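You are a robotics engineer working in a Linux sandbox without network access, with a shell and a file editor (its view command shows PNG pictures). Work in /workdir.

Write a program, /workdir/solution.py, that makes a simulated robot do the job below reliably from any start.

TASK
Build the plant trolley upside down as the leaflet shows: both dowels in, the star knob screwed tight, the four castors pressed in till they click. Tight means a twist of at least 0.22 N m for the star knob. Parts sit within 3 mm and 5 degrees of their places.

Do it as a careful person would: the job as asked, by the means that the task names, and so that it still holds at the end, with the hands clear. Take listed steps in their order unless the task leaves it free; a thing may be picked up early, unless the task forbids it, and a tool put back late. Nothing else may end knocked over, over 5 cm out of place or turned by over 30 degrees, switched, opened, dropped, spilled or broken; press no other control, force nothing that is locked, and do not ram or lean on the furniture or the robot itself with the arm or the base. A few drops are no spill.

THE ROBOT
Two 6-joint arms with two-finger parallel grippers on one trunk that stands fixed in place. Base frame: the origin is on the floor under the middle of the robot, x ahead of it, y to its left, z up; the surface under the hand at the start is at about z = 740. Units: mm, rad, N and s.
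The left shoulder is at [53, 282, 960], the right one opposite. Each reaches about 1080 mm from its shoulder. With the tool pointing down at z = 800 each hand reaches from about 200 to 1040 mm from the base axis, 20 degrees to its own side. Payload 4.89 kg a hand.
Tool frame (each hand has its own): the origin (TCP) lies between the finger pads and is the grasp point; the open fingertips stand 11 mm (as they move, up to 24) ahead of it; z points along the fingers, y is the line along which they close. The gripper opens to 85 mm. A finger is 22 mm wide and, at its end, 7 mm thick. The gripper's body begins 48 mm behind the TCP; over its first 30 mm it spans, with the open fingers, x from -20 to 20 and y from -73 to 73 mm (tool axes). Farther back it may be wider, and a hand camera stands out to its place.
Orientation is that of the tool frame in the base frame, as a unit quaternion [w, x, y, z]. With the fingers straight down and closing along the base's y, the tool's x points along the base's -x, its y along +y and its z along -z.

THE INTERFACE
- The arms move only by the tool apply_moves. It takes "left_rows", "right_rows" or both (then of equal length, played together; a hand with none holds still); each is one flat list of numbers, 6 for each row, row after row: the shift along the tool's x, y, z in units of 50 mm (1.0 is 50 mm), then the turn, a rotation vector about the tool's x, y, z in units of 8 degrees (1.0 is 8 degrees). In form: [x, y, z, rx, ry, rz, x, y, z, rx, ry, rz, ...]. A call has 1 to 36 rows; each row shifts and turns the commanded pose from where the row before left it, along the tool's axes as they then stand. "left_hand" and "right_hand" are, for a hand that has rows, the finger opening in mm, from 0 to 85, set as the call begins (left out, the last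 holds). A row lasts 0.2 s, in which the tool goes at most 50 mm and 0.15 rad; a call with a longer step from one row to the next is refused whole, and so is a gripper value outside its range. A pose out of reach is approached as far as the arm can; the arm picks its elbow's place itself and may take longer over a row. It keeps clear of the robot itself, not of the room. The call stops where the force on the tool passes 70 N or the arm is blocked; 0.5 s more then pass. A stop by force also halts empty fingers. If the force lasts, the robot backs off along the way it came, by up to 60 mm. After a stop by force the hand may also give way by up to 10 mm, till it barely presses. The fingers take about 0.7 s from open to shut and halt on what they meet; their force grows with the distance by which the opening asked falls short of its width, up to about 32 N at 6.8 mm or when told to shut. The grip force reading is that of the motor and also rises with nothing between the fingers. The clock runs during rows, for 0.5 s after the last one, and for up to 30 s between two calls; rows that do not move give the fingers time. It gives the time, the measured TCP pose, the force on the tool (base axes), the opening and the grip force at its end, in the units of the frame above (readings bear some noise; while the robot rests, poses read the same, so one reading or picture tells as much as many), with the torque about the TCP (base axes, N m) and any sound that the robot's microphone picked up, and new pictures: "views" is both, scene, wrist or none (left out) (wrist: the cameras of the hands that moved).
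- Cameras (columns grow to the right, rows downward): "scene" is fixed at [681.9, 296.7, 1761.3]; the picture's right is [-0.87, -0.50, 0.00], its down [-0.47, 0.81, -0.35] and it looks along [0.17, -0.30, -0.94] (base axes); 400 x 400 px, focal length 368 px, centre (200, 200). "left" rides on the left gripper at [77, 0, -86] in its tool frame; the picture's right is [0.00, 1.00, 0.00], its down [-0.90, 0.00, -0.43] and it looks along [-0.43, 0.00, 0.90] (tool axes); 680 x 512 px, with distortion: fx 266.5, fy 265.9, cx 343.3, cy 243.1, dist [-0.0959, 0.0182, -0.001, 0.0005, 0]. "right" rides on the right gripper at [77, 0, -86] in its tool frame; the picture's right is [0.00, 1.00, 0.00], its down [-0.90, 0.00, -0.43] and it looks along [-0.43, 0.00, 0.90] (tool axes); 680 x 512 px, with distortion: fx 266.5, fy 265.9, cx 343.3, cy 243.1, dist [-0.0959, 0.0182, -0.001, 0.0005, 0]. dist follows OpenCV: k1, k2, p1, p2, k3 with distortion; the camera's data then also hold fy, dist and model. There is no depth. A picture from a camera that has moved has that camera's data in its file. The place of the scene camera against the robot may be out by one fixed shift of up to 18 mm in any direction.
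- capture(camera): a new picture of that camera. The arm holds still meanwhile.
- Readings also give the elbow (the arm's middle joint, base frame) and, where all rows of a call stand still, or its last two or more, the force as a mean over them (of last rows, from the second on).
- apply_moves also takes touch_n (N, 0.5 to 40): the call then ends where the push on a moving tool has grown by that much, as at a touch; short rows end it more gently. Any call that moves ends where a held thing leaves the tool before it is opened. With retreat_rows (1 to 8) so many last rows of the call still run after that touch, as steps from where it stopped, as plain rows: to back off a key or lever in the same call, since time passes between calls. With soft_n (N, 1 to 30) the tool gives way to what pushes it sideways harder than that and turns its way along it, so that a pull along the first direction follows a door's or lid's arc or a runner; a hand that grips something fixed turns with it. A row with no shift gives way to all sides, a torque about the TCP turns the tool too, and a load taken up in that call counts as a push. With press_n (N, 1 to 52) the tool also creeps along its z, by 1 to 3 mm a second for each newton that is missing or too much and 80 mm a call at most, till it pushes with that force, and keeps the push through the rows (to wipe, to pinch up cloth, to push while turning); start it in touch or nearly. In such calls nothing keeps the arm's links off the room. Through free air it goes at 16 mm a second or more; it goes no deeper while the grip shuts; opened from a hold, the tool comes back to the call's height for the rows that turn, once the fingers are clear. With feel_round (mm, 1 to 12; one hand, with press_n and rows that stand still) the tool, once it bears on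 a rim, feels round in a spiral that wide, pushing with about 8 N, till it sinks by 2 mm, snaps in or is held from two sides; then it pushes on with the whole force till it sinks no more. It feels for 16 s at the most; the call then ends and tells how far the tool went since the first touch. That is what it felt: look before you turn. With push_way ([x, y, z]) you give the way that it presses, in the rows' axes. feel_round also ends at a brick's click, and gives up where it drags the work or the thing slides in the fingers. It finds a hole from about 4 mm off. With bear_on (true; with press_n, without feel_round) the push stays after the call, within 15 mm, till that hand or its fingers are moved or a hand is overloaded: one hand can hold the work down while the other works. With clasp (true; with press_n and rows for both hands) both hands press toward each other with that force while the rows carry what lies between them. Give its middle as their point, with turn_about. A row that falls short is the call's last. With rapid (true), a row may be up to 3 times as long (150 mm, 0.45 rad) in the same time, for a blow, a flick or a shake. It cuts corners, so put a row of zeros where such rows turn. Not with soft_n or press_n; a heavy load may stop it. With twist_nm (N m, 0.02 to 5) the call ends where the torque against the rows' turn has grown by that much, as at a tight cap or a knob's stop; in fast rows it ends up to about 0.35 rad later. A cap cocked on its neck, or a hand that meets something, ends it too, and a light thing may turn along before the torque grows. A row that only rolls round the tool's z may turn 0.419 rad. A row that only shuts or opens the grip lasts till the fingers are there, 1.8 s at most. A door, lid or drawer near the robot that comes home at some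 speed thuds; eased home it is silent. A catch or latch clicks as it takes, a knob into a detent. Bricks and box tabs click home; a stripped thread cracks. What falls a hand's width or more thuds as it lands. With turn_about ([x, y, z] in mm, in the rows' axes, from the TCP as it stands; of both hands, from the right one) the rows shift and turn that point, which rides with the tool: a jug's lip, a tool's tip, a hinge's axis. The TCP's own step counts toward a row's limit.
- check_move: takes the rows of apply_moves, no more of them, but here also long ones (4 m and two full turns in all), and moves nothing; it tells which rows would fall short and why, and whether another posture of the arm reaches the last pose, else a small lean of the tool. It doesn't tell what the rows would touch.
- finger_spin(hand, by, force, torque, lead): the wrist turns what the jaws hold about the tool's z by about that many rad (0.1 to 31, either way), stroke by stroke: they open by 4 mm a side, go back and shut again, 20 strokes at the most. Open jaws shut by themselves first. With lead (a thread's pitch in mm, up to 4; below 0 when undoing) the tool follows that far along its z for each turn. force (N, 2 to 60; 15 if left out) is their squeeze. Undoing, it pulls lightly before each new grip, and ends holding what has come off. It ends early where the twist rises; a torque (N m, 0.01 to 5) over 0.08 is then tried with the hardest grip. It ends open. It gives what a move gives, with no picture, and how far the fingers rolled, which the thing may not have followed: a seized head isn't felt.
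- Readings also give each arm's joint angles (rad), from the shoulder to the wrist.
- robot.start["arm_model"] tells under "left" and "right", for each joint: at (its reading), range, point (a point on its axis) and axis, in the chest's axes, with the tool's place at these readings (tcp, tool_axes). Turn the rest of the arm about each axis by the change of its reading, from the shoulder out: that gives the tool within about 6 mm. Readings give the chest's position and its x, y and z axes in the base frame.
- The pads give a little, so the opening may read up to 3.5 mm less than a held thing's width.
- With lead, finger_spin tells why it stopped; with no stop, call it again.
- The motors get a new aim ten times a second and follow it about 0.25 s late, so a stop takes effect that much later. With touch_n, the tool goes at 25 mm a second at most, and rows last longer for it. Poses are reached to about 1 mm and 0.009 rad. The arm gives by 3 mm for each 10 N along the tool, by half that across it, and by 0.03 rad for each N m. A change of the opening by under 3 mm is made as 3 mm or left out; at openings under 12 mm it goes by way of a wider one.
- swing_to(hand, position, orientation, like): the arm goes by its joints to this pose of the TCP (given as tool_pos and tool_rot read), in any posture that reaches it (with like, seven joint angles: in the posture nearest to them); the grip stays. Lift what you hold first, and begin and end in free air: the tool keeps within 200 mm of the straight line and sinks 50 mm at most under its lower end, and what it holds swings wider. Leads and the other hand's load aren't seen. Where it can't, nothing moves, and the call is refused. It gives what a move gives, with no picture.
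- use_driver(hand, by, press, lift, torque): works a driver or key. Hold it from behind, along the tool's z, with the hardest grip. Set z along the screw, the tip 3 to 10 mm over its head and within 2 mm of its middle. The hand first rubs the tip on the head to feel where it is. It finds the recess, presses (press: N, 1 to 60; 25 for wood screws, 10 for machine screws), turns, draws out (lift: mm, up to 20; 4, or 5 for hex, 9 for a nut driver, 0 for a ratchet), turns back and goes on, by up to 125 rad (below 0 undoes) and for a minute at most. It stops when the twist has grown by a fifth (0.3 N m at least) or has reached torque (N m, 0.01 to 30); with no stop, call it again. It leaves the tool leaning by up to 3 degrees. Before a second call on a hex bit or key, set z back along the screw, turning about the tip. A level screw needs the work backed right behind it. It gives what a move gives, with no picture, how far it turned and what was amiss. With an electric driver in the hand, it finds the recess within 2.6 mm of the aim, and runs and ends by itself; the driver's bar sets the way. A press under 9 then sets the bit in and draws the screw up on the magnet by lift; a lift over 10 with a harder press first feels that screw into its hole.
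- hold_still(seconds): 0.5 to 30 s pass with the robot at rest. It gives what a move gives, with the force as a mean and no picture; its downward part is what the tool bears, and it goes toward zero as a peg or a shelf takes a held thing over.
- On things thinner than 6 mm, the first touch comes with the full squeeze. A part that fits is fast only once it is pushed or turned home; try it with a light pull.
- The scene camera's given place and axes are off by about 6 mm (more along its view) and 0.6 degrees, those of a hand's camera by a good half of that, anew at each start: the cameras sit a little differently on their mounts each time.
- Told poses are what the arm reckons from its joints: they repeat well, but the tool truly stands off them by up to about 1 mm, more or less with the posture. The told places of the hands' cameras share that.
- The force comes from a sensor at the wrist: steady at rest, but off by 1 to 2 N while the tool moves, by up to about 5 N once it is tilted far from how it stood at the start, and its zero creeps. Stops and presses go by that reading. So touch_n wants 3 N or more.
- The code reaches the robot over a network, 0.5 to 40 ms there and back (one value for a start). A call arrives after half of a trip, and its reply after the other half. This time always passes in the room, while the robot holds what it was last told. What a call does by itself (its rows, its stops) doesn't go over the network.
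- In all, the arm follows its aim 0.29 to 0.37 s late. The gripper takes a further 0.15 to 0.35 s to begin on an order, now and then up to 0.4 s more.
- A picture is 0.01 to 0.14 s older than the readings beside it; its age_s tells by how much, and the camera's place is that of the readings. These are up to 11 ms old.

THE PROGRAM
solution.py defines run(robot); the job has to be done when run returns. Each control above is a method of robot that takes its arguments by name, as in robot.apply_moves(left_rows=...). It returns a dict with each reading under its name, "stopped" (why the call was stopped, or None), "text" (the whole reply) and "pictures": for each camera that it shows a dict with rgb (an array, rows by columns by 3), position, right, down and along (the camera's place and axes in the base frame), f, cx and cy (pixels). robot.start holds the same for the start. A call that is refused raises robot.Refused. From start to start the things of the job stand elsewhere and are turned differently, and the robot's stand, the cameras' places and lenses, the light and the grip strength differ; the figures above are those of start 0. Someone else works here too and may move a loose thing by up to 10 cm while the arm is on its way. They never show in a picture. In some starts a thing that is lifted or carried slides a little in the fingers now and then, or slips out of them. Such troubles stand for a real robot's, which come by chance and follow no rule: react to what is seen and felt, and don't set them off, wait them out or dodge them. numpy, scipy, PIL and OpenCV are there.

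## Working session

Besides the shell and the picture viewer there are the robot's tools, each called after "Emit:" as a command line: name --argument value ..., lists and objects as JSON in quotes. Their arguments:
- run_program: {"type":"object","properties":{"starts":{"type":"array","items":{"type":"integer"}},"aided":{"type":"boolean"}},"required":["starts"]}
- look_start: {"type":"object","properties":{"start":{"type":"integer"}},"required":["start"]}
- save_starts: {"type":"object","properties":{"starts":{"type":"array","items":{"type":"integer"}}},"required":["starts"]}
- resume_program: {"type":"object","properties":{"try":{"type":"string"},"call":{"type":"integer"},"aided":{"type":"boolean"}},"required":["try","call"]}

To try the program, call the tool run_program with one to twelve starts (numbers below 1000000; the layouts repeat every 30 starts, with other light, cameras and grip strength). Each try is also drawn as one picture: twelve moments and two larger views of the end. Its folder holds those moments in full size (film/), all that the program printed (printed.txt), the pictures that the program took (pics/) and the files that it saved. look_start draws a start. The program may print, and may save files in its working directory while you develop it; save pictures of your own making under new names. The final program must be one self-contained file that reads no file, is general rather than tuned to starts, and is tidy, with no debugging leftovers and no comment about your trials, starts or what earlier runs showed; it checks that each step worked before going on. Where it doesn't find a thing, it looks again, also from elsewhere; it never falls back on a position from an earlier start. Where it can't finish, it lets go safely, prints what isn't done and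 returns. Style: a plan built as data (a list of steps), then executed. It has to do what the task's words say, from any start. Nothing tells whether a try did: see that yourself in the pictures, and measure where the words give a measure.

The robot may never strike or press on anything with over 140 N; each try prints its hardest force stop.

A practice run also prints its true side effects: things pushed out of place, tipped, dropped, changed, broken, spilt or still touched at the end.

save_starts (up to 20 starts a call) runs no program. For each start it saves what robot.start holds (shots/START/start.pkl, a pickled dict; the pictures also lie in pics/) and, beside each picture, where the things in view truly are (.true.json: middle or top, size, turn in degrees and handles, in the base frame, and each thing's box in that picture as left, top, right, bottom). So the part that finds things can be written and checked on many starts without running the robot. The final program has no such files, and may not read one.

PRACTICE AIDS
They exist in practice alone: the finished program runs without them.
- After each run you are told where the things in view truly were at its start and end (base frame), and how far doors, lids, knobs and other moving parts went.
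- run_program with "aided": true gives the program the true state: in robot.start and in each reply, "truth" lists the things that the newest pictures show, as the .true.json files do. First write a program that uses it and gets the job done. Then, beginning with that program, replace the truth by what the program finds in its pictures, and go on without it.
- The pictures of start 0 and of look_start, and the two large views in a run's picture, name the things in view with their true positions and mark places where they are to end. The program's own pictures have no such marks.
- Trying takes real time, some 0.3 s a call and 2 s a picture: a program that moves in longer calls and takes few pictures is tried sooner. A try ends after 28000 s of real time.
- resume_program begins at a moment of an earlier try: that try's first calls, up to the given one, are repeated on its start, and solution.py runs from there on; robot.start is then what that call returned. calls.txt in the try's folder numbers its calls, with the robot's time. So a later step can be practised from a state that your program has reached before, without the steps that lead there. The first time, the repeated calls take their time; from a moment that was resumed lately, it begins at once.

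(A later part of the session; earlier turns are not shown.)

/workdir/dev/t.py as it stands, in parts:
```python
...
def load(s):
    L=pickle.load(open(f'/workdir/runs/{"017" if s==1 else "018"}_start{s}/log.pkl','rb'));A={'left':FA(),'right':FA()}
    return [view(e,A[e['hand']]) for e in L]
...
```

Emit:
run_program --starts '[13009,14000,15021,16012,17003,18024,19015,20006,21027,22018,23009,24000]'

```text
start 13009: the program ran to its end; ended at 837 s after 363 calls; force stops 0; side effects: none; picture: runs/041_start13009/film.png
truly, at the start (base frame, mm): lower batten middle [935.0, 302.0, 774.0], turned 0.0 degrees; upper batten middle [935.0, 388.0, 774.0], turned 0.0 degrees; locating dowel middle [840.0, 230.0, 768.0], turned -90.0 degrees; locating dowel middle [900.0, 230.0, 768.0], turned -90.0 degrees; star knob middle [850.0, -130.0, 766.0], turned 0.0 degrees; stem castor middle [845.0, -224.0, 790.0], turned -90.0 degrees; stem castor middle [845.0, -309.0, 790.0], turned -90.0 degrees; stem castor middle [925.0, -224.0, 790.0], turned -90.0 degrees; stem castor middle [925.0, -309.0, 790.0], turned -90.0 degrees; seat cover middle [962.0, -519.0, 798.0], its own corners [[832.0, -636.0, 799.0], [1080.0, -641.0, 799.0], [1087.0, -409.0, 799.0], [839.0, -404.0, 799.0]], 100% lying open; stool seat board middle [960.0, -520.0, 789.0], turned 0.0 degrees
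truly, at the end (base frame, mm): lower batten middle [964.0, 39.0, 779.0], turned -92.0 degrees; upper batten middle [964.0, 39.0, 779.0], turned -2.0 degrees; locating dowel middle [967.0, 100.0, 773.0], turned -102.0 degrees; star knob middle [965.0, 40.0, 799.0], turned -3.0 degrees; stem castor middle [1071.0, 31.0, 806.0], turned -32.0 degrees; stem castor middle [866.0, 34.0, 806.0], turned -76.0 degrees; stem castor middle [961.0, 133.0, 806.0], turned -137.0 degrees; stem castor middle [960.0, -69.0, 806.0], turned -97.0 degrees; seat cover middle [962.0, -519.0, 798.0], its own corners [[832.0, -636.0, 799.0], [1080.0, -641.0, 799.0], [1087.0, -409.0, 799.0], [839.0, -404.0, 799.0]], 100% lying open; stool seat board middle [960.0, -520.0, 789.0], turned 0.0 degrees
truly, parts that move: island right top drawer slides from 0 (shut) to 351 (open) mm: 0 at the start, 0 to 0 on the way, 0 at the end
done: put in the dowels
done: lay the lower batten over stud and dowels
done: lay the upper batten across it
done: screw the star knob tight
done: press in the castors

start 14000: the program ran to its end; ended at 824 s after 363 calls; force stops 0; side effects: none; picture: runs/041_start14000/film.png
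truly, at the start (base frame, mm): lower batten middle [935.0, 302.0, 774.0], turned 0.0 degrees; upper batten middle [935.0, 388.0, 774.0], turned 0.0 degrees; locating dowel middle [840.0, 230.0, 768.0], turned -90.0 degrees; locating dowel middle [900.0, 230.0, 768.0], turned -90.0 degrees; star knob middle [850.0, -130.0, 766.0], turned 0.0 degrees; stem castor middle [845.0, -224.0, 790.0], turned -90.0 degrees; stem castor middle [845.0, -309.0, 790.0], turned -90.0 degrees; stem castor middle [925.0, -224.0, 790.0], turned -90.0 degrees; stem castor middle [925.0, -309.0, 790.0], turned -90.0 degrees
truly, at the end (base frame, mm): lower batten middle [966.0, 40.0, 779.0], turned -92.0 degrees; upper batten middle [965.0, 40.0, 779.0], turned -2.0 degrees; locating dowel middle [967.0, 100.0, 773.0], turned -102.0 degrees; star knob middle [965.0, 40.0, 799.0], turned -8.0 degrees; stem castor middle [1073.0, 32.0, 806.0], turned -32.0 degrees; stem castor middle [867.0, 35.0, 806.0], turned -77.0 degrees; stem castor middle [963.0, 134.0, 806.0], turned -137.0 degrees; stem castor middle [961.0, -69.0, 806.0], turned -96.0 degrees; seat cover middle [962.0, -519.0, 798.0], its own corners [[832.0, -636.0, 799.0], [1080.0, -641.0, 799.0], [1087.0, -409.0, 799.0], [839.0, -404.0, 799.0]], 100% lying open; stool seat board middle [960.0, -520.0, 789.0], turned 0.0 degrees
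truly, parts that move: island right top drawer slides from 0 (shut) to 351 (open) mm: 0 at the start, 0 to 0 on the way, 0 at the end
done: put in the dowels
done: lay the lower batten over stud and dowels
done: lay the upper batten across it
done: screw the star knob tight
done: press in the castors

start 15021: the program ran to its end; ended at 938 s after 403 calls; force stops 0; side effects: none; picture: runs/041_start15021/film.png
truly, at the start (base frame, mm): lower batten middle [935.0, 302.0, 774.0], turned 0.0 degrees; upper batten middle [935.0, 388.0, 774.0], turned 0.0 degrees; locating dowel middle [840.0, 230.0, 768.0], turned -90.0 degrees; locating dowel middle [900.0, 230.0, 768.0], turned -90.0 degrees; star knob middle [850.0, -130.0, 766.0], turned 0.0 degrees; stem castor middle [845.0, -224.0, 790.0], turned -90.0 degrees; stem castor middle [845.0, -309.0, 790.0], turned -90.0 degrees; stem castor middle [925.0, -224.0, 790.0], turned -90.0 degrees; stem castor middle [925.0, -309.0, 790.0], turned -90.0 degrees
truly, at the end (base frame, mm): lower batten middle [966.0, 41.0, 779.0], turned -93.0 degrees; upper batten middle [967.0, 41.0, 779.0], turned -3.0 degrees; locating dowel middle [968.0, 100.0, 773.0], turned -82.0 degrees; star knob middle [966.0, 40.0, 799.0], turned -11.0 degrees; stem castor middle [1074.0, 31.0, 806.0], turned -28.0 degrees; stem castor middle [869.0, 38.0, 806.0], turned -78.0 degrees; stem castor middle [965.0, 135.0, 806.0], turned -137.0 degrees; stem castor middle [961.0, -68.0, 806.0], turned -97.0 degrees; seat cover middle [962.0, -519.0, 798.0], its own corners [[832.0, -636.0, 799.0], [1080.0, -641.0, 799.0], [1087.0, -409.0, 799.0], [839.0, -404.0, 799.0]], 100% lying open; stool seat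 board middle [960.0, -520.0, 789.0], turned 0.0 degrees
truly, parts that move: island right top drawer slides from 0 (shut) to 351 (open) mm: 0 at the start, 0 to 0 on the way, 0 at the end
done: put in the dowels
done: lay the lower batten over stud and dowels
done: lay the upper batten across it
screw the star knob tight: the thread did not take
done: screw the star knob tight
done: press in the castors

start 16012: the program ran to its end; ended at 831 s after 363 calls; force stops 0; side effects: none; picture: runs/041_start16012/film.png
truly, at the start (base frame, mm): lower batten middle [935.0, 302.0, 774.0], turned 0.0 degrees; upper batten middle [935.0, 388.0, 774.0], turned 0.0 degrees; locating dowel middle [840.0, 230.0, 768.0], turned -90.0 degrees; locating dowel middle [900.0, 230.0, 768.0], turned -90.0 degrees; star knob middle [850.0, -130.0, 766.0], turned 0.0 degrees; stem castor middle [845.0, -224.0, 790.0], turned -90.0 degrees; stem castor middle [845.0, -309.0, 790.0], turned -90.0 degrees; stem castor middle [925.0, -224.0, 790.0], turned -90.0 degrees; stem castor middle [925.0, -309.0, 790.0], turned -90.0 degrees
truly, at the end (base frame, mm): lower batten middle [965.0, 41.0, 779.0], turned -92.0 degrees; upper batten middle [965.0, 41.0, 779.0], turned -2.0 degrees; locating dowel middle [967.0, 100.0, 773.0], turned -101.0 degrees; star knob middle [965.0, 40.0, 799.0], turned -8.0 degrees; stem castor middle [1072.0, 33.0, 806.0], turned -32.0 degrees; stem castor middle [867.0, 36.0, 806.0], turned -82.0 degrees; stem castor middle [963.0, 135.0, 806.0], turned -137.0 degrees; stem castor middle [961.0, -68.0, 806.0], turned -97.0 degrees; seat cover middle [962.0, -519.0, 798.0], its own corners [[832.0, -636.0, 799.0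], [1080.0, -641.0, 799.0], [1087.0, -409.0, 799.0], [839.0, -404.0, 799.0]], 100% lying open; stool seat board middle [960.0, -520.0, 789.0], turned 0.0 degrees
truly, parts that move: cordless stapler trigger slides from 0 (shut) to 7 (open) mm: -0 at the start, -0 to -0 on the way, -0 at the end; island right top drawer slides from 0 (shut) to 351 (open) mm: 0 at the start, 0 to 0 on the way, 0 at the end
done: put in the dowels
done: lay the lower batten over stud and dowels
done: lay the upper batten across it
done: screw the star knob tight
done: press in the castors

start 17003: the program ran to its end; ended at 823 s after 360 calls; force stops 0; side effects: none; picture: runs/041_start17003/film.png
truly, at the start (base frame, mm): lower batten middle [935.0, 302.0, 774.0], turned 0.0 degrees; upper batten middle [935.0, 388.0, 774.0], turned 0.0 degrees; locating dowel middle [840.0, 230.0, 768.0], turned -90.0 degrees; locating dowel middle [900.0, 230.0, 768.0], turned -90.0 degrees; star knob middle [850.0, -130.0, 766.0], turned 0.0 degrees; stem castor middle [845.0, -224.0, 790.0], turned -90.0 degrees; stem castor middle [845.0, -309.0, 790.0], turned -90.0 degrees; stem castor middle [925.0, -224.0, 790.0], turned -90.0 degrees; stem castor middle [925.0, -309.0, 790.0], turned -90.0 degrees; seat cover middle [962.0, -519.0, 798.0], its own corners [[832.0, -636.0, 799.0], [1080.0, -641.0, 799.0], [1087.0, -409.0, 799.0], [839.0, -404.0, 799.0]], 100% lying open; stool seat board middle [960.0, -520.0, 789.0], turned 0.0 degrees
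truly, at the end (base frame, mm): lower batten middle [966.0, 39.0, 779.0], turned -92.0 degrees; upper batten middle [966.0, 39.0, 779.0], turned -2.0 degrees; locating dowel middle [968.0, 100.0, 773.0], turned -103.0 degrees; locating dowel middle [962.0, -20.0, 773.0], turned -107.0 degrees; star knob middle [965.0, 40.0, 799.0], turned -8.0 degrees; stem castor middle [1073.0, 30.0, 806.0], turned -32.0 degrees; stem castor middle [868.0, 35.0, 806.0], turned -77.0 degrees; stem castor middle [964.0, 134.0, 806.0], turned -138.0 degrees; stem castor middle [961.0, -69.0, 806.0], turned -97.0 degrees; seat cover middle [962.0, -519.0, 798.0], its own corners [[832.0, -636.0, 799.0], [1080.0, -641.0, 799.0], [1087.0, -409.0, 799.0], [839.0, -404.0, 799.0]], 100% lying open; stool seat board middle [960.0, -520.0, 789.0], turned 0.0 degrees
truly, parts that move: island right top drawer slides from 0 (shut) to 351 (open) mm: 0 at the start, 0 to 0 on the way, 0 at the end
done: put in the dowels
done: lay the lower batten over stud and dowels
done: lay the upper batten across it
done: screw the star knob tight
done: press in the castors

start 18024: the program ran to its end; ended at 867 s after 378 calls; force stops 0; side effects: none; picture: runs/041_start18024/film.png
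truly, at the start (base frame, mm): lower batten middle [935.0, 302.0, 774.0], turned 0.0 degrees; upper batten middle [935.0, 388.0, 774.0], turned 0.0 degrees; locating dowel middle [840.0, 230.0, 768.0], turned -90.0 degrees; locating dowel middle [900.0, 230.0, 768.0], turned -90.0 degrees; star knob middle [850.0, -130.0, 766.0], turned 0.0 degrees; stem castor middle [845.0, -224.0, 790.0], turned -90.0 degrees; stem castor middle [845.0, -309.0, 790.0], turned -90.0 degrees; stem castor middle [925.0, -224.0, 790.0], turned -90.0 degrees; stem castor middle [925.0, -309.0, 790.0], turned -90.0 degrees
truly, at the end (base frame, mm): lower batten middle [965.0, 39.0, 779.0], turned -92.0 degrees; upper batten middle [965.0, 40.0, 779.0], turned -2.0 degrees; locating dowel middle [967.0, 100.0, 773.0], turned -102.0 degrees; star knob middle [965.0, 40.0, 799.0], turned -12.0 degrees; stem castor middle [1073.0, 32.0, 806.0], turned -32.0 degrees; stem castor middle [867.0, 35.0, 806.0], turned -77.0 degrees; stem castor middle [962.0, 133.0, 806.0], turned -137.0 degrees; stem castor middle [961.0, -69.0, 806.0], turned -97.0 degrees; seat cover middle [962.0, -519.0, 798.0], its own corners [[832.0, -636.0, 799.0], [1080.0, -641.0, 799.0], [1087.0, -409.0, 799.0], [839.0, -404.0, 799.0]], 100% lying open; stool seat board middle [960.0, -520.0, 789.0], turned 0.0 degrees
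truly, parts that move: island right top drawer slides from 0 (shut) to 351 (open) mm: 0 at the start, 0 to 0 on the way, 0 at the end
done: put in the dowels
done: lay the lower batten over stud and dowels
done: lay the upper batten across it
done: screw the star knob tight
done: press in the castors

start 19015: the program ran to its end; ended at 885 s after 395 calls; force stops 0; side effects: none; picture: runs/041_start19015/film.png
truly, at the start (base frame, mm): lower batten middle [935.0, 302.0, 774.0], turned 0.0 degrees; upper batten middle [935.0, 388.0, 774.0], turned 0.0 degrees; locating dowel middle [840.0, 230.0, 768.0], turned -90.0 degrees; locating dowel middle [900.0, 230.0, 768.0], turned -90.0 degrees; star knob middle [850.0, -130.0, 766.0], turned 0.0 degrees; stem castor middle [845.0, -224.0, 790.0], turned -90.0 degrees; stem castor middle [845.0, -309.0, 790.0], turned -90.0 degrees; stem castor middle [925.0, -224.0, 790.0], turned -90.0 degrees; stem castor middle [925.0, -309.0, 790.0], turned -90.0 degrees; seat cover middle [962.0, -519.0, 798.0], its own corners [[832.0, -636.0, 799.0], [1080.0, -641.0, 799.0], [1087.0, -409.0, 799.0], [839.0, -404.0, 799.0]], 100% lying open; stool seat board middle [960.0, -520.0, 789.0], turned 0.0 degrees
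truly, at the end (base frame, mm): lower batten middle [965.0, 41.0, 779.0], turned -93.0 degrees; upper batten middle [966.0, 41.0, 779.0], turned -3.0 degrees; locating dowel middle [967.0, 100.0, 773.0], turned -102.0 degrees; locating dowel middle [963.0, -20.0, 773.0], turned -107.0 degrees; star knob middle [965.0, 40.0, 799.0], turned -13.0 degrees; stem castor middle [1073.0, 31.0, 806.0], turned -32.0 degrees; stem castor middle [960.0, -68.0, 806.0], turned -97.0 degrees; stem castor middle [963.0, 135.0, 806.0], turned -137.0 degrees; stem castor middle [866.0, 37.0, 806.0], turned -88.0 degrees; seat cover middle [962.0, -519.0, 798.0], its own corners [[832.0, -636.0, 799.0], [1080.0, -641.0, 799.0], [1087.0, -409.0, 799.0], [839.0, -404.0, 799.0]], 100% lying open; stool seat board middle [960.0, -520.0, 789.0], turned 0.0 degrees
truly, parts that move: island right top drawer slides from 0 (shut) to 351 (open) mm: 0 at the start, 0 to 0 on the way, 0 at the end
done: put in the dowels
done: lay the lower batten over stud and dowels
done: lay the upper batten across it
done: screw the star knob tight
press in the castors: the castor has slid too far in the fingers
press in the castors: the castor does not lie as that grip needs it
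press in the castors: the castor does not lie as that grip needs it
done: press in the castors

start 20006: the program ran to its end; ended at 845 s after 363 calls; force stops 0; side effects: none; picture: runs/041_start20006/film.png
truly, at the start (base frame, mm): lower batten middle [935.0, 302.0, 774.0], turned 0.0 degrees; upper batten middle [935.0, 388.0, 774.0], turned 0.0 degrees; locating dowel middle [840.0, 230.0, 768.0], turned -90.0 degrees; locating dowel middle [900.0, 230.0, 768.0], turned -90.0 degrees; star knob middle [850.0, -130.0, 766.0], turned 0.0 degrees; stem castor middle [845.0, -224.0, 790.0], turned -90.0 degrees; stem castor middle [845.0, -309.0, 790.0], turned -90.0 degrees; stem castor middle [925.0, -224.0, 790.0], turned -90.0 degrees; stem castor middle [925.0, -309.0, 790.0], turned -90.0 degrees
truly, at the end (base frame, mm): lower batten middle [966.0, 41.0, 779.0], turned -92.0 degrees; upper batten middle [965.0, 40.0, 779.0], turned -2.0 degrees; locating dowel middle [967.0, 100.0, 773.0], turned -103.0 degrees; star knob middle [965.0, 40.0, 799.0], turned -10.0 degrees; stem castor middle [1073.0, 31.0, 806.0], turned -32.0 degrees; stem castor middle [867.0, 36.0, 806.0], turned -77.0 degrees; stem castor middle [963.0, 135.0, 806.0], turned -137.0 degrees; stem castor middle [961.0, -68.0, 806.0], turned -97.0 degrees; seat cover middle [962.0, -519.0, 798.0], its own corners [[832.0, -636.0, 799.0], [1080.0, -641.0, 799.0], [1087.0, -409.0, 799.0], [839.0, -404.0, 799.0]], 100% lying open; stool seat board middle [960.0, -520.0, 789.0], turned 0.0 degrees
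truly, parts that move: island right top drawer slides from 0 (shut) to 351 (open) mm: 0 at the start, 0 to 0 on the way, 0 at the end
done: put in the dowels
done: lay the lower batten over stud and dowels
done: lay the upper batten across it
done: screw the star knob tight
done: press in the castors

start 21027: the program ran to its end; ended at 830 s after 358 calls; force stops 0; side effects: none; picture: runs/041_start21027/film.png
truly, at the start (base frame, mm): lower batten middle [935.0, 302.0, 774.0], turned 0.0 degrees; upper batten middle [935.0, 388.0, 774.0], turned 0.0 degrees; locating dowel middle [840.0, 230.0, 768.0], turned -90.0 degrees; locating dowel middle [900.0, 230.0, 768.0], turned -90.0 degrees; star knob middle [850.0, -130.0, 766.0], turned 0.0 degrees; stem castor middle [845.0, -224.0, 790.0], turned -90.0 degrees; stem castor middle [845.0, -309.0, 790.0], turned -90.0 degrees; stem castor middle [925.0, -224.0, 790.0], turned -90.0 degrees; stem castor middle [925.0, -309.0, 790.0], turned -90.0 degrees; seat cover middle [962.0, -519.0, 798.0], its own corners [[832.0, -636.0, 799.0], [1080.0, -641.0, 799.0], [1087.0, -409.0, 799.0], [839.0, -404.0, 799.0]], 100% lying open
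truly, at the end (base frame, mm): lower batten middle [965.0, 39.0, 779.0], turned -92.0 degrees; upper batten middle [965.0, 39.0, 779.0], turned -3.0 degrees; locating dowel middle [967.0, 100.0, 773.0], turned -100.0 degrees; star knob middle [965.0, 40.0, 799.0], turned -6.0 degrees; stem castor middle [1072.0, 30.0, 806.0], turned -32.0 degrees; stem castor middle [867.0, 35.0, 806.0], turned -77.0 degrees; stem castor middle [962.0, 133.0, 806.0], turned -138.0 degrees; stem castor middle [960.0, -69.0, 806.0], turned -98.0 degrees; seat cover middle [962.0, -519.0, 798.0], its own corners [[832.0, -636.0, 799.0], [1080.0, -641.0, 799.0], [1087.0, -409.0, 799.0], [839.0, -404.0, 799.0]], 100% lying open; stool seat board middle [960.0, -520.0, 789.0], turned 0.0 degrees
truly, parts that move: island right top drawer slides from 0 (shut) to 351 (open) mm: 0 at the start, 0 to 0 on the way, 0 at the end
done: put in the dowels
done: lay the lower batten over stud and dowels
done: lay the upper batten across it
done: screw the star knob tight
done: press in the castors

start 22018: the program ran to its end; ended at 874 s after 382 calls; force stops 0; side effects: none; picture: runs/041_start22018/film.png
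truly, at the start (base frame, mm): lower batten middle [935.0, 302.0, 774.0], turned 0.0 degrees; upper batten middle [935.0, 388.0, 774.0], turned 0.0 degrees; locating dowel middle [840.0, 230.0, 768.0], turned -90.0 degrees; locating dowel middle [900.0, 230.0, 768.0], turned -90.0 degrees; star knob middle [850.0, -130.0, 766.0], turned 0.0 degrees; stem castor middle [845.0, -224.0, 790.0], turned -90.0 degrees; stem castor middle [845.0, -309.0, 790.0], turned -90.0 degrees; stem castor middle [925.0, -224.0, 790.0], turned -90.0 degrees; stem castor middle [925.0, -309.0, 790.0], turned -90.0 degrees; seat cover middle [962.0, -519.0, 798.0], its own corners [[832.0, -636.0, 799.0], [1080.0, -641.0, 799.0], [1087.0, -409.0, 799.0], [839.0, -404.0, 799.0]], 100% lying open; stool seat board middle [960.0, -520.0, 789.0], turned 0.0 degrees
truly, at the end (base frame, mm): lower batten middle [965.0, 40.0, 779.0], turned -92.0 degrees; upper batten middle [965.0, 39.0, 779.0], turned -2.0 degrees; locating dowel middle [967.0, 100.0, 773.0], turned -95.0 degrees; star knob middle [965.0, 40.0, 799.0], turned -22.0 degrees; stem castor middle [1072.0, 31.0, 806.0], turned -32.0 degrees; stem castor middle [867.0, 35.0, 806.0], turned -77.0 degrees; stem castor middle [962.0, 134.0, 806.0], turned -137.0 degrees; stem castor middle [960.0, -69.0, 806.0], turned -97.0 degrees; seat cover middle [962.0, -519.0, 798.0], its own corners [[832.0, -636.0, 799.0], [1080.0, -641.0, 799.0], [1087.0, -409.0, 799.0], [839.0, -404.0, 799.0]], 100% lying open; stool seat board middle [960.0, -520.0, 789.0], turned 0.0 degrees
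truly, parts that move: island right top drawer slides from 0 (shut) to 351 (open) mm: 0 at the start, 0 to 0 on the way, 0 at the end
done: put in the dowels
done: lay the lower batten over stud and dowels
lay the upper batten across it: the upper batten slipped out of the fingers
done: lay the upper batten across it
done: screw the star knob tight
done: press in the castors

start 23009: the program ran to its end; ended at 1061 s after 464 calls; force stops 0; side effects: none; picture: runs/041_start23009/film.png
truly, at the start (base frame, mm): lower batten middle [935.0, 302.0, 774.0], turned 0.0 degrees; upper batten middle [935.0, 388.0, 774.0], turned 0.0 degrees; locating dowel middle [840.0, 230.0, 768.0], turned -90.0 degrees; locating dowel middle [900.0, 230.0, 768.0], turned -90.0 degrees; star knob middle [850.0, -130.0, 766.0], turned 0.0 degrees; stem castor middle [845.0, -224.0, 790.0], turned -90.0 degrees; stem castor middle [845.0, -309.0, 790.0], turned -90.0 degrees; stem castor middle [925.0, -224.0, 790.0], turned -90.0 degrees; stem castor middle [925.0, -309.0, 790.0], turned -90.0 degrees
truly, at the end (base frame, mm): lower batten middle [966.0, 41.0, 779.0], turned -92.0 degrees; upper batten middle [966.0, 40.0, 779.0], turned -2.0 degrees; locating dowel middle [968.0, 100.0, 773.0], turned -102.0 degrees; star knob middle [965.0, 40.0, 799.0], turned -9.0 degrees; stem castor middle [1061.0, 30.0, 806.0], turned -122.0 degrees; stem castor middle [961.0, -68.0, 806.0], turned -97.0 degrees; stem castor middle [860.0, 37.0, 806.0], turned -132.0 degrees; stem castor middle [963.0, 135.0, 806.0], turned -137.0 degrees; seat cover middle [962.0, -519.0, 798.0], its own corners [[832.0, -636.0, 799.0], [1080.0, -641.0, 799.0],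 [1087.0, -409.0, 799.0], [839.0, -404.0, 799.0]], 100% lying open; stool seat board middle [960.0, -520.0, 789.0], turned 0.0 degrees
truly, parts that move: island right top drawer slides from 0 (shut) to 351 (open) mm: 0 at the start, 0 to 0 on the way, 0 at the end
done: put in the dowels
done: lay the lower batten over stud and dowels
done: lay the upper batten across it
done: screw the star knob tight
press in the castors: the castor slipped out of the fingers
press in the castors: the castor did not click
press in the castors: the castor does not lie as that grip needs it
press in the castors: the castor has slid too far in the fingers
press in the castors: the castor does not lie as that grip needs it
press in the castors: the castor does not lie as that grip needs it
done: press in the castors

start 24000: the program ran to its end; ended at 865 s after 364 calls; force stops 0; side effects: none; picture: runs/041_start24000/film.png
truly, at the start (base frame, mm): lower batten middle [935.0, 302.0, 774.0], turned 0.0 degrees; upper batten middle [935.0, 388.0, 774.0], turned 0.0 degrees; locating dowel middle [840.0, 230.0, 768.0], turned -90.0 degrees; locating dowel middle [900.0, 230.0, 768.0], turned -90.0 degrees; star knob middle [850.0, -130.0, 766.0], turned 0.0 degrees; stem castor middle [845.0, -224.0, 790.0], turned -90.0 degrees; stem castor middle [845.0, -309.0, 790.0], turned -90.0 degrees; stem castor middle [925.0, -224.0, 790.0], turned -90.0 degrees; stem castor middle [925.0, -309.0, 790.0], turned -90.0 degrees; seat cover middle [962.0, -519.0, 798.0], its own corners [[832.0, -636.0, 799.0], [1080.0, -641.0, 799.0], [1087.0, -409.0, 799.0], [839.0, -404.0, 799.0]], 100% lying open; stool seat board middle [960.0, -520.0, 789.0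], turned 0.0 degrees
truly, at the end (base frame, mm): lower batten middle [965.0, 40.0, 779.0], turned -90.0 degrees; upper batten middle [966.0, 40.0, 779.0], turned 0.0 degrees; locating dowel middle [965.0, 101.0, 773.0], turned -93.0 degrees; locating dowel middle [965.0, -20.0, 773.0], turned -105.0 degrees; star knob middle [965.0, 41.0, 799.0], turned -6.0 degrees; stem castor middle [1073.0, 36.0, 806.0], turned -32.0 degrees; stem castor middle [867.0, 31.0, 806.0], turned -80.0 degrees; stem castor middle [959.0, 134.0, 806.0], turned -135.0 degrees; stem castor middle [964.0, -68.0, 806.0], turned -99.0 degrees; seat cover middle [962.0, -519.0, 798.0], its own corners [[832.0, -636.0, 799.0], [1080.0, -641.0, 799.0], [1087.0, -409.0, 799.0], [839.0, -404.0, 799.0]], 100% lying open; stool seat board middle [960.0, -520.0, 789.0], turned 0.0 degrees
truly, parts that move: island right top drawer slides from 0 (shut) to 351 (open) mm: 0 at the start, 0 to 0 on the way, 0 at the end
done: put in the dowels
done: lay the lower batten over stud and dowels
done: lay the upper batten across it
done: screw the star knob tight
done: press in the castors
```

```bash
cd /workdir; ls runs/041_start13009/pics | tail -4; cat > /tmp/mont.py <<'E'
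import cv2,glob,numpy as np
ims=[]
for s in (13009,14000,15021,16012,17003,18024,19015,20006,21027,22018,23009,24000):
    f=sorted(glob.glob(f'/workdir/runs/041_start{s}/pics/*.png'))[-1]
    im=cv2.imread(f)[:400,100:600].copy();cv2.putText(im,str(s),(5,25),0,0.8,(0,0,255),2);ims.append(im)
cv2.imwrite('/tmp/m.png',np.vstack([np.hstack(ims[i:i+4]) for i in range(0,12,4)]))
E
rm -f /tmp/m.png; python /tmp/mont.py
```

```text
407_right.json
407_right.png
409_right.json
409_right.png
```

View /tmp/m.png

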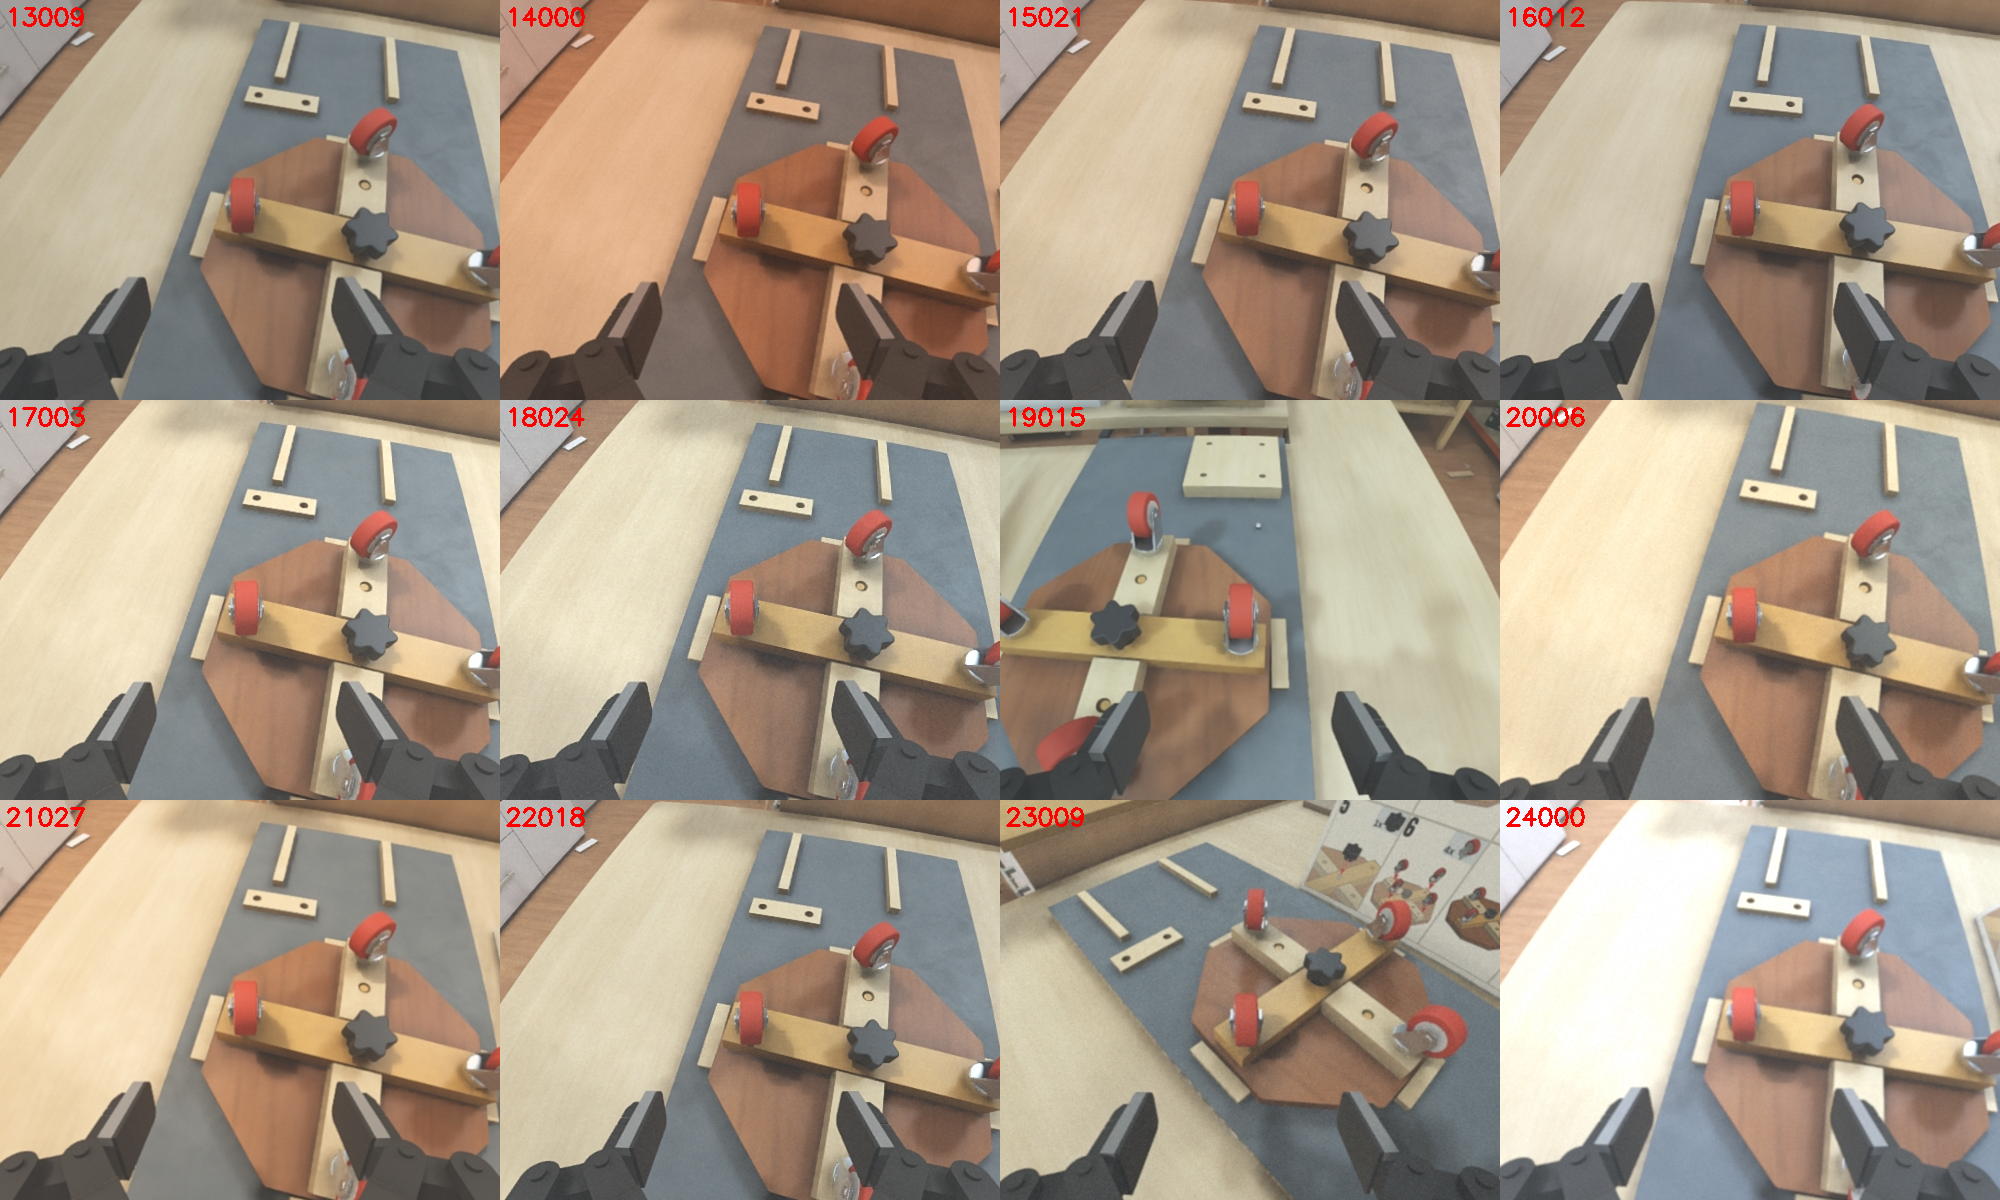

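View /workdir/runs/041_start23009/film.png

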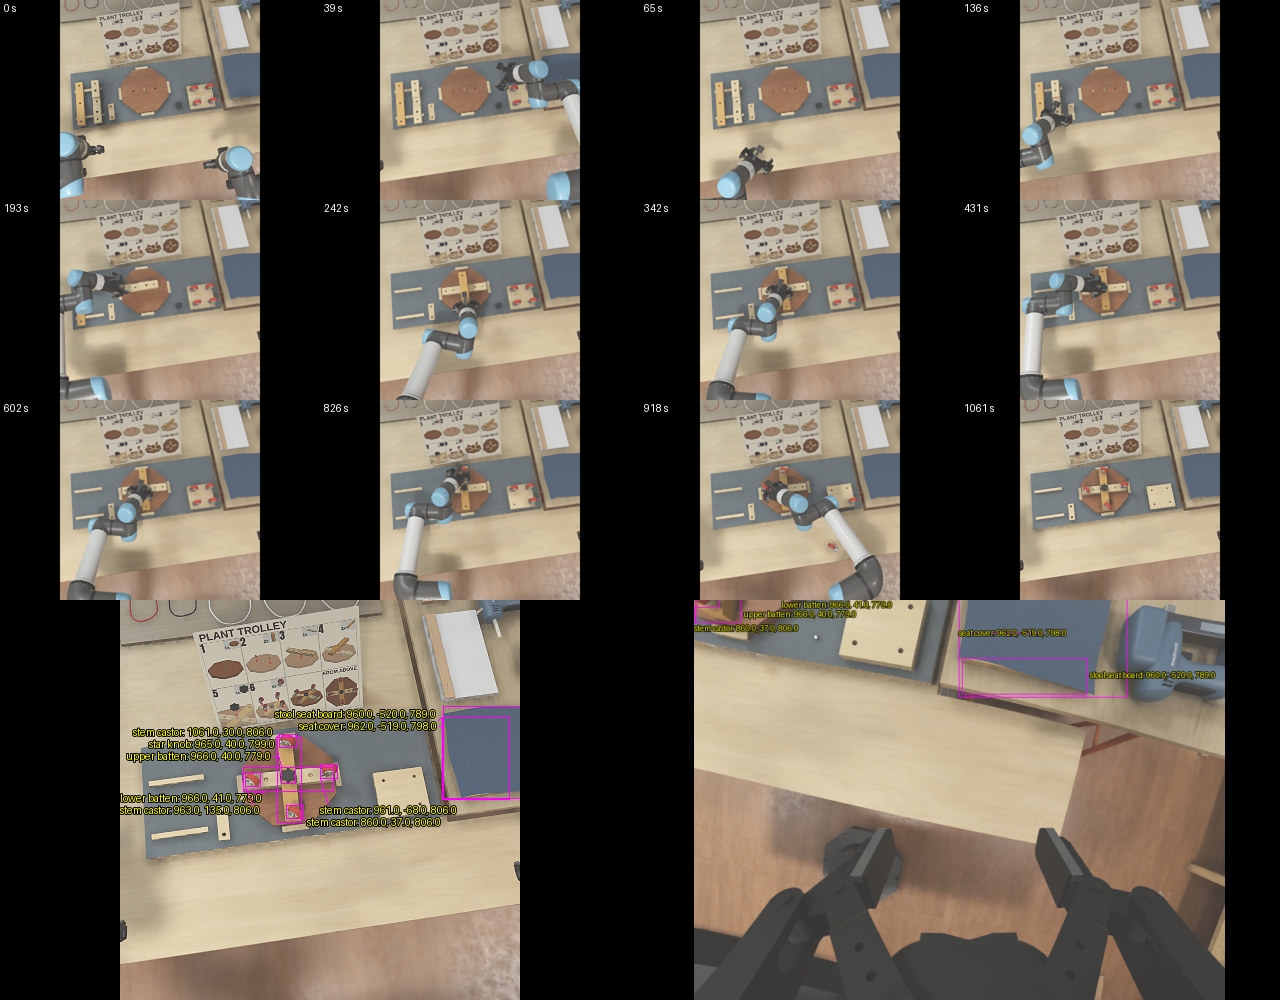

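```bash
cd /workdir; cat > /tmp/mont.py <<'E'
import cv2,glob,json,numpy as np
ims=[]
for s in (13009,14000,15021,16012,17003,18024,19015,20006,21027,22018,23009,24000):
    best=None
    for f in sorted(glob.glob(f'/workdir/runs/041_start{s}/pics/*.json'))[-14:]:
        c=json.load(open(f));d=np.array([963,-20,786])-c['position']
        x,y,z=(d@np.array(c[k]) for k in('right','down','along'))
        if z<20: continue
        u,v=c['cx']+c['f']*x/z,c['cy']+c['f']*y/z
        if 60<u<620 and 60<v<230 and (best is None or z<best[0]): best=(z,f,int(u),int(v))
    z,f,u,v=best
    im=cv2.resize(cv2.imread(f[:-4]+'png')[v-55:v+55,u-55:u+55],(275,275),interpolation=cv2.INTER_CUBIC);cv2.putText(im,str(s),(5,25),0,0.7,(0,0,255),2);ims.append(im)
cv2.imwrite('/tmp/m.png',np.vstack([np.hstack(ims[i:i+6]) for i in range(0,12,6)]))
E
rm -f /tmp/m.png; python /tmp/mont.py; cmp solution.py runs/041_start24000/solution.py && echo same; grep -h -i "thud\|crack" runs/041_*/calls.txt | head
```

```text
same
```

View /tmp/m.png

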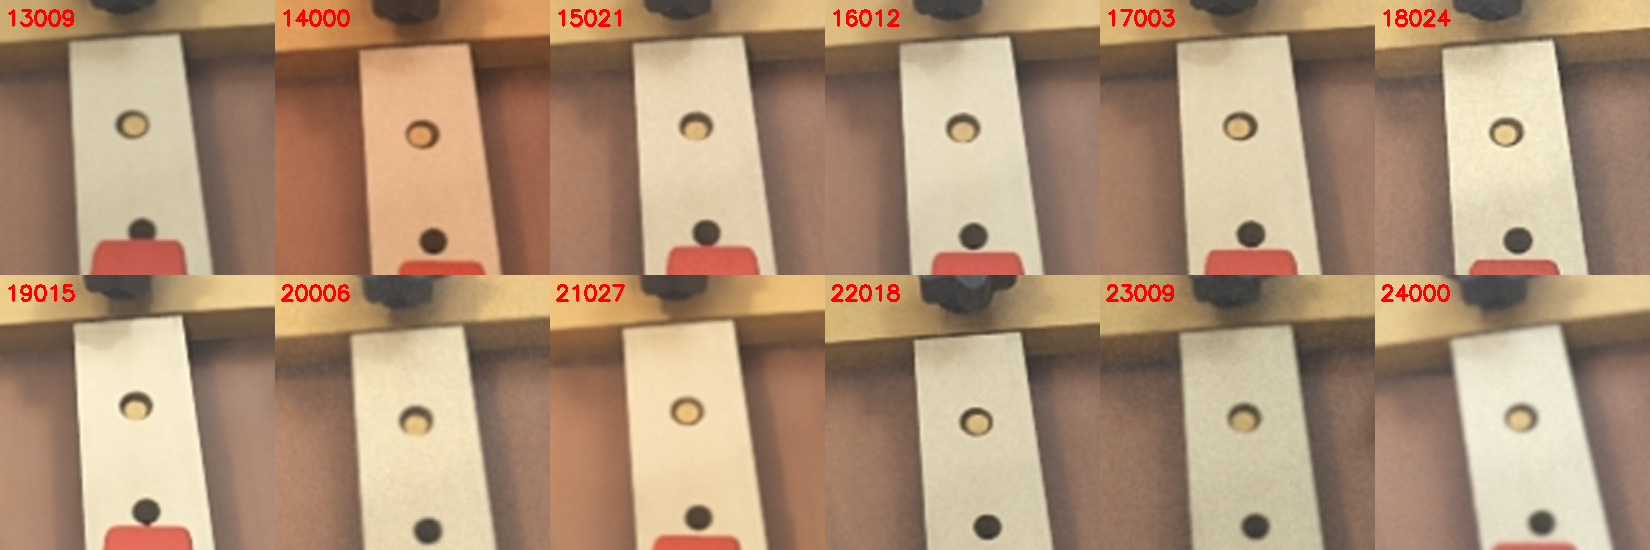

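```bash
cd /workdir; for r in 040_start27 040_start5 040_start21 039_start25; do echo $r; grep " T\[" runs/$r/dev.txt | tail -6 | sed -e 's/ e\[[^]]*\]//' -e 's/ er\[[^]]*\]//' | cut -c1-150; done; diff <(sed -n '/def screw_tight/,/def confirm/p' runs/040_start5/solution.py | head -45) <(sed -n '/def screw_tight/,/def confirm/p' solution.py | head -45) && echo same screwing code
```

```text
040_start27
  [297 745s] l  p[956.9  43.  814.5] F[ 3.6 -2.9 -1. ] T[0.15, -0.49, 0.26] gap 35.6 spare 96 roll -5  
  [298 746s] l  p[956.9  43.3 814.4] F[ 3.1  1.8 -0.6] T[0.2, -0.38, 0.73] gap 35.6 spare 97 roll -7  
  [299 747s] l  p[957.4  43.6 814.6] F[ 4.1  0.3 -0.5] T[-0.32, 0.3, 0.26] gap 35.6 spare 97 roll -9  
  [300 748s] l  p[957.6  44.1 814.6] F[ 3.  -1.  -0.9] T[-0.02, 0.15, 0.46] gap 36.0 spare 97 roll -11  
  [301 750s] l  p[957.6  44.6 814.7] F[ 4.2  0.9 -0.2] T[0.05, -0.29, 0.96] gap 36.0 spare 96 roll -14  
  [302 751s] l  p[957.5  44.6 814.7] F[ 3.4  0.1 -0.9] T[0.33, -0.63, 0.42] gap 36.0 spare 96 roll -13  
040_start5
  [265 689s] l  p[956.7  40.3 813.3] F[ 1.3 -0.9 -1.4] T[-0.12, -0.11, 0.68] gap 35.6 spare 86 roll 8  
  [266 690s] l  p[956.8  40.7 813.4] F[ 0.2  1.  -1.2] T[-0.33, 0.09, 0.49] gap 35.6 spare 89 roll 6  
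  [267 691s] l  p[957.2  41.5 813.5] F[ 2.2 -0.7 -1.5] T[0.52, -0.69, 0.68] gap 35.6 spare 91 roll 4  
  [268 693s] l  p[957.2  41.8 813.5] F[ 0.9 -0.6 -1.1] T[0.25, -0.51, 1.01] gap 36.0 spare 92 roll 2  
  [269 694s] l  p[957.4  42.1 813.5] F[ 2.4 -0.9 -0.9] T[0.18, -0.23, 0.85] gap 36.0 spare 93 roll 0  
  [270 695s] l  p[957.4  42.1 813.6] F[ 2.2  3.5 -0.8] T[-0.08, -0.34, 0.5] gap 36.0 spare 93 roll -0  
040_start21
  [311 804s] l  p[961.3  48.  814.4] F[-0.6  2.9 -0.6] T[-0.16, 0.32, -0.02] gap 35.5 spare 67 roll 136  
  [312 805s] l  p[961.3  48.7 814.5] F[ 1.4  1.3 -0.5] T[-0.31, 0.01, 0.3] gap 35.5 spare 64 roll 133  
  [313 806s] l  p[961.6  49.1 814.5] F[-6.1  4.7 -1. ] T[-0.26, -0.5, 0.61] gap 35.5 spare 60 roll 130  
  [314 808s] l  p[961.7  49.3 814.6] F[-9.   3.9 -0.8] T[-0.12, -0.31, 0.55] gap 35.9 spare 55 roll 127  
  [315 809s] l  p[962.1  49.4 814.6] F[-8.2  6.9 -1. ] T[-0.07, -0.02, 0.46] gap 35.9 spare 50 roll 124  
  [316 810s] l  p[962.1  49.2 814.7] F[-9.   5.9 -0.5] T[-0.07, -0.17, -0.03] gap 35.9 spare 51 roll 124  
039_start25
  [338 1013s] l  p[961.9  48.  812.9] F[ 3.8 -4.1 -0.6] T[-0.03, 0.64, 0.74] gap 35.9 spare 51 roll 125  
  [339 1014s] l  p[962.3  48.1 812.9] F[-0.7 -3.5 -0.7] T[-0.2, -0.38, 0.9] gap 35.9 spare 45 roll 121  
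  [340 1016s] l  p[962.6  48.4 812.9] F[ 1.7 -3.9 -0.6] T[-0.16, -0.1, 1.08] gap 35.9 spare 40 roll 118  
  [341 1017s] l  p[963.   48.5 812.9] F[-3.9 -0.2 -0.9] T[-0.06, 0.28, 0.29] gap 36.3 spare 35 roll 115  
  [342 1018s] l  p[963.5  48.4 812.8] F[-4.3 -0.9 -0.9] T[-0.22, -0.25, 1.06] gap 36.3 spare 28 roll 111  
  [343 1019s] l  p[963.5  48.5 812.7] F[-5.5 -1.4 -0.6] T[-0.28, -0.23, 0.38] gap 36.3 spare 29 roll 111  
same screwing code
```

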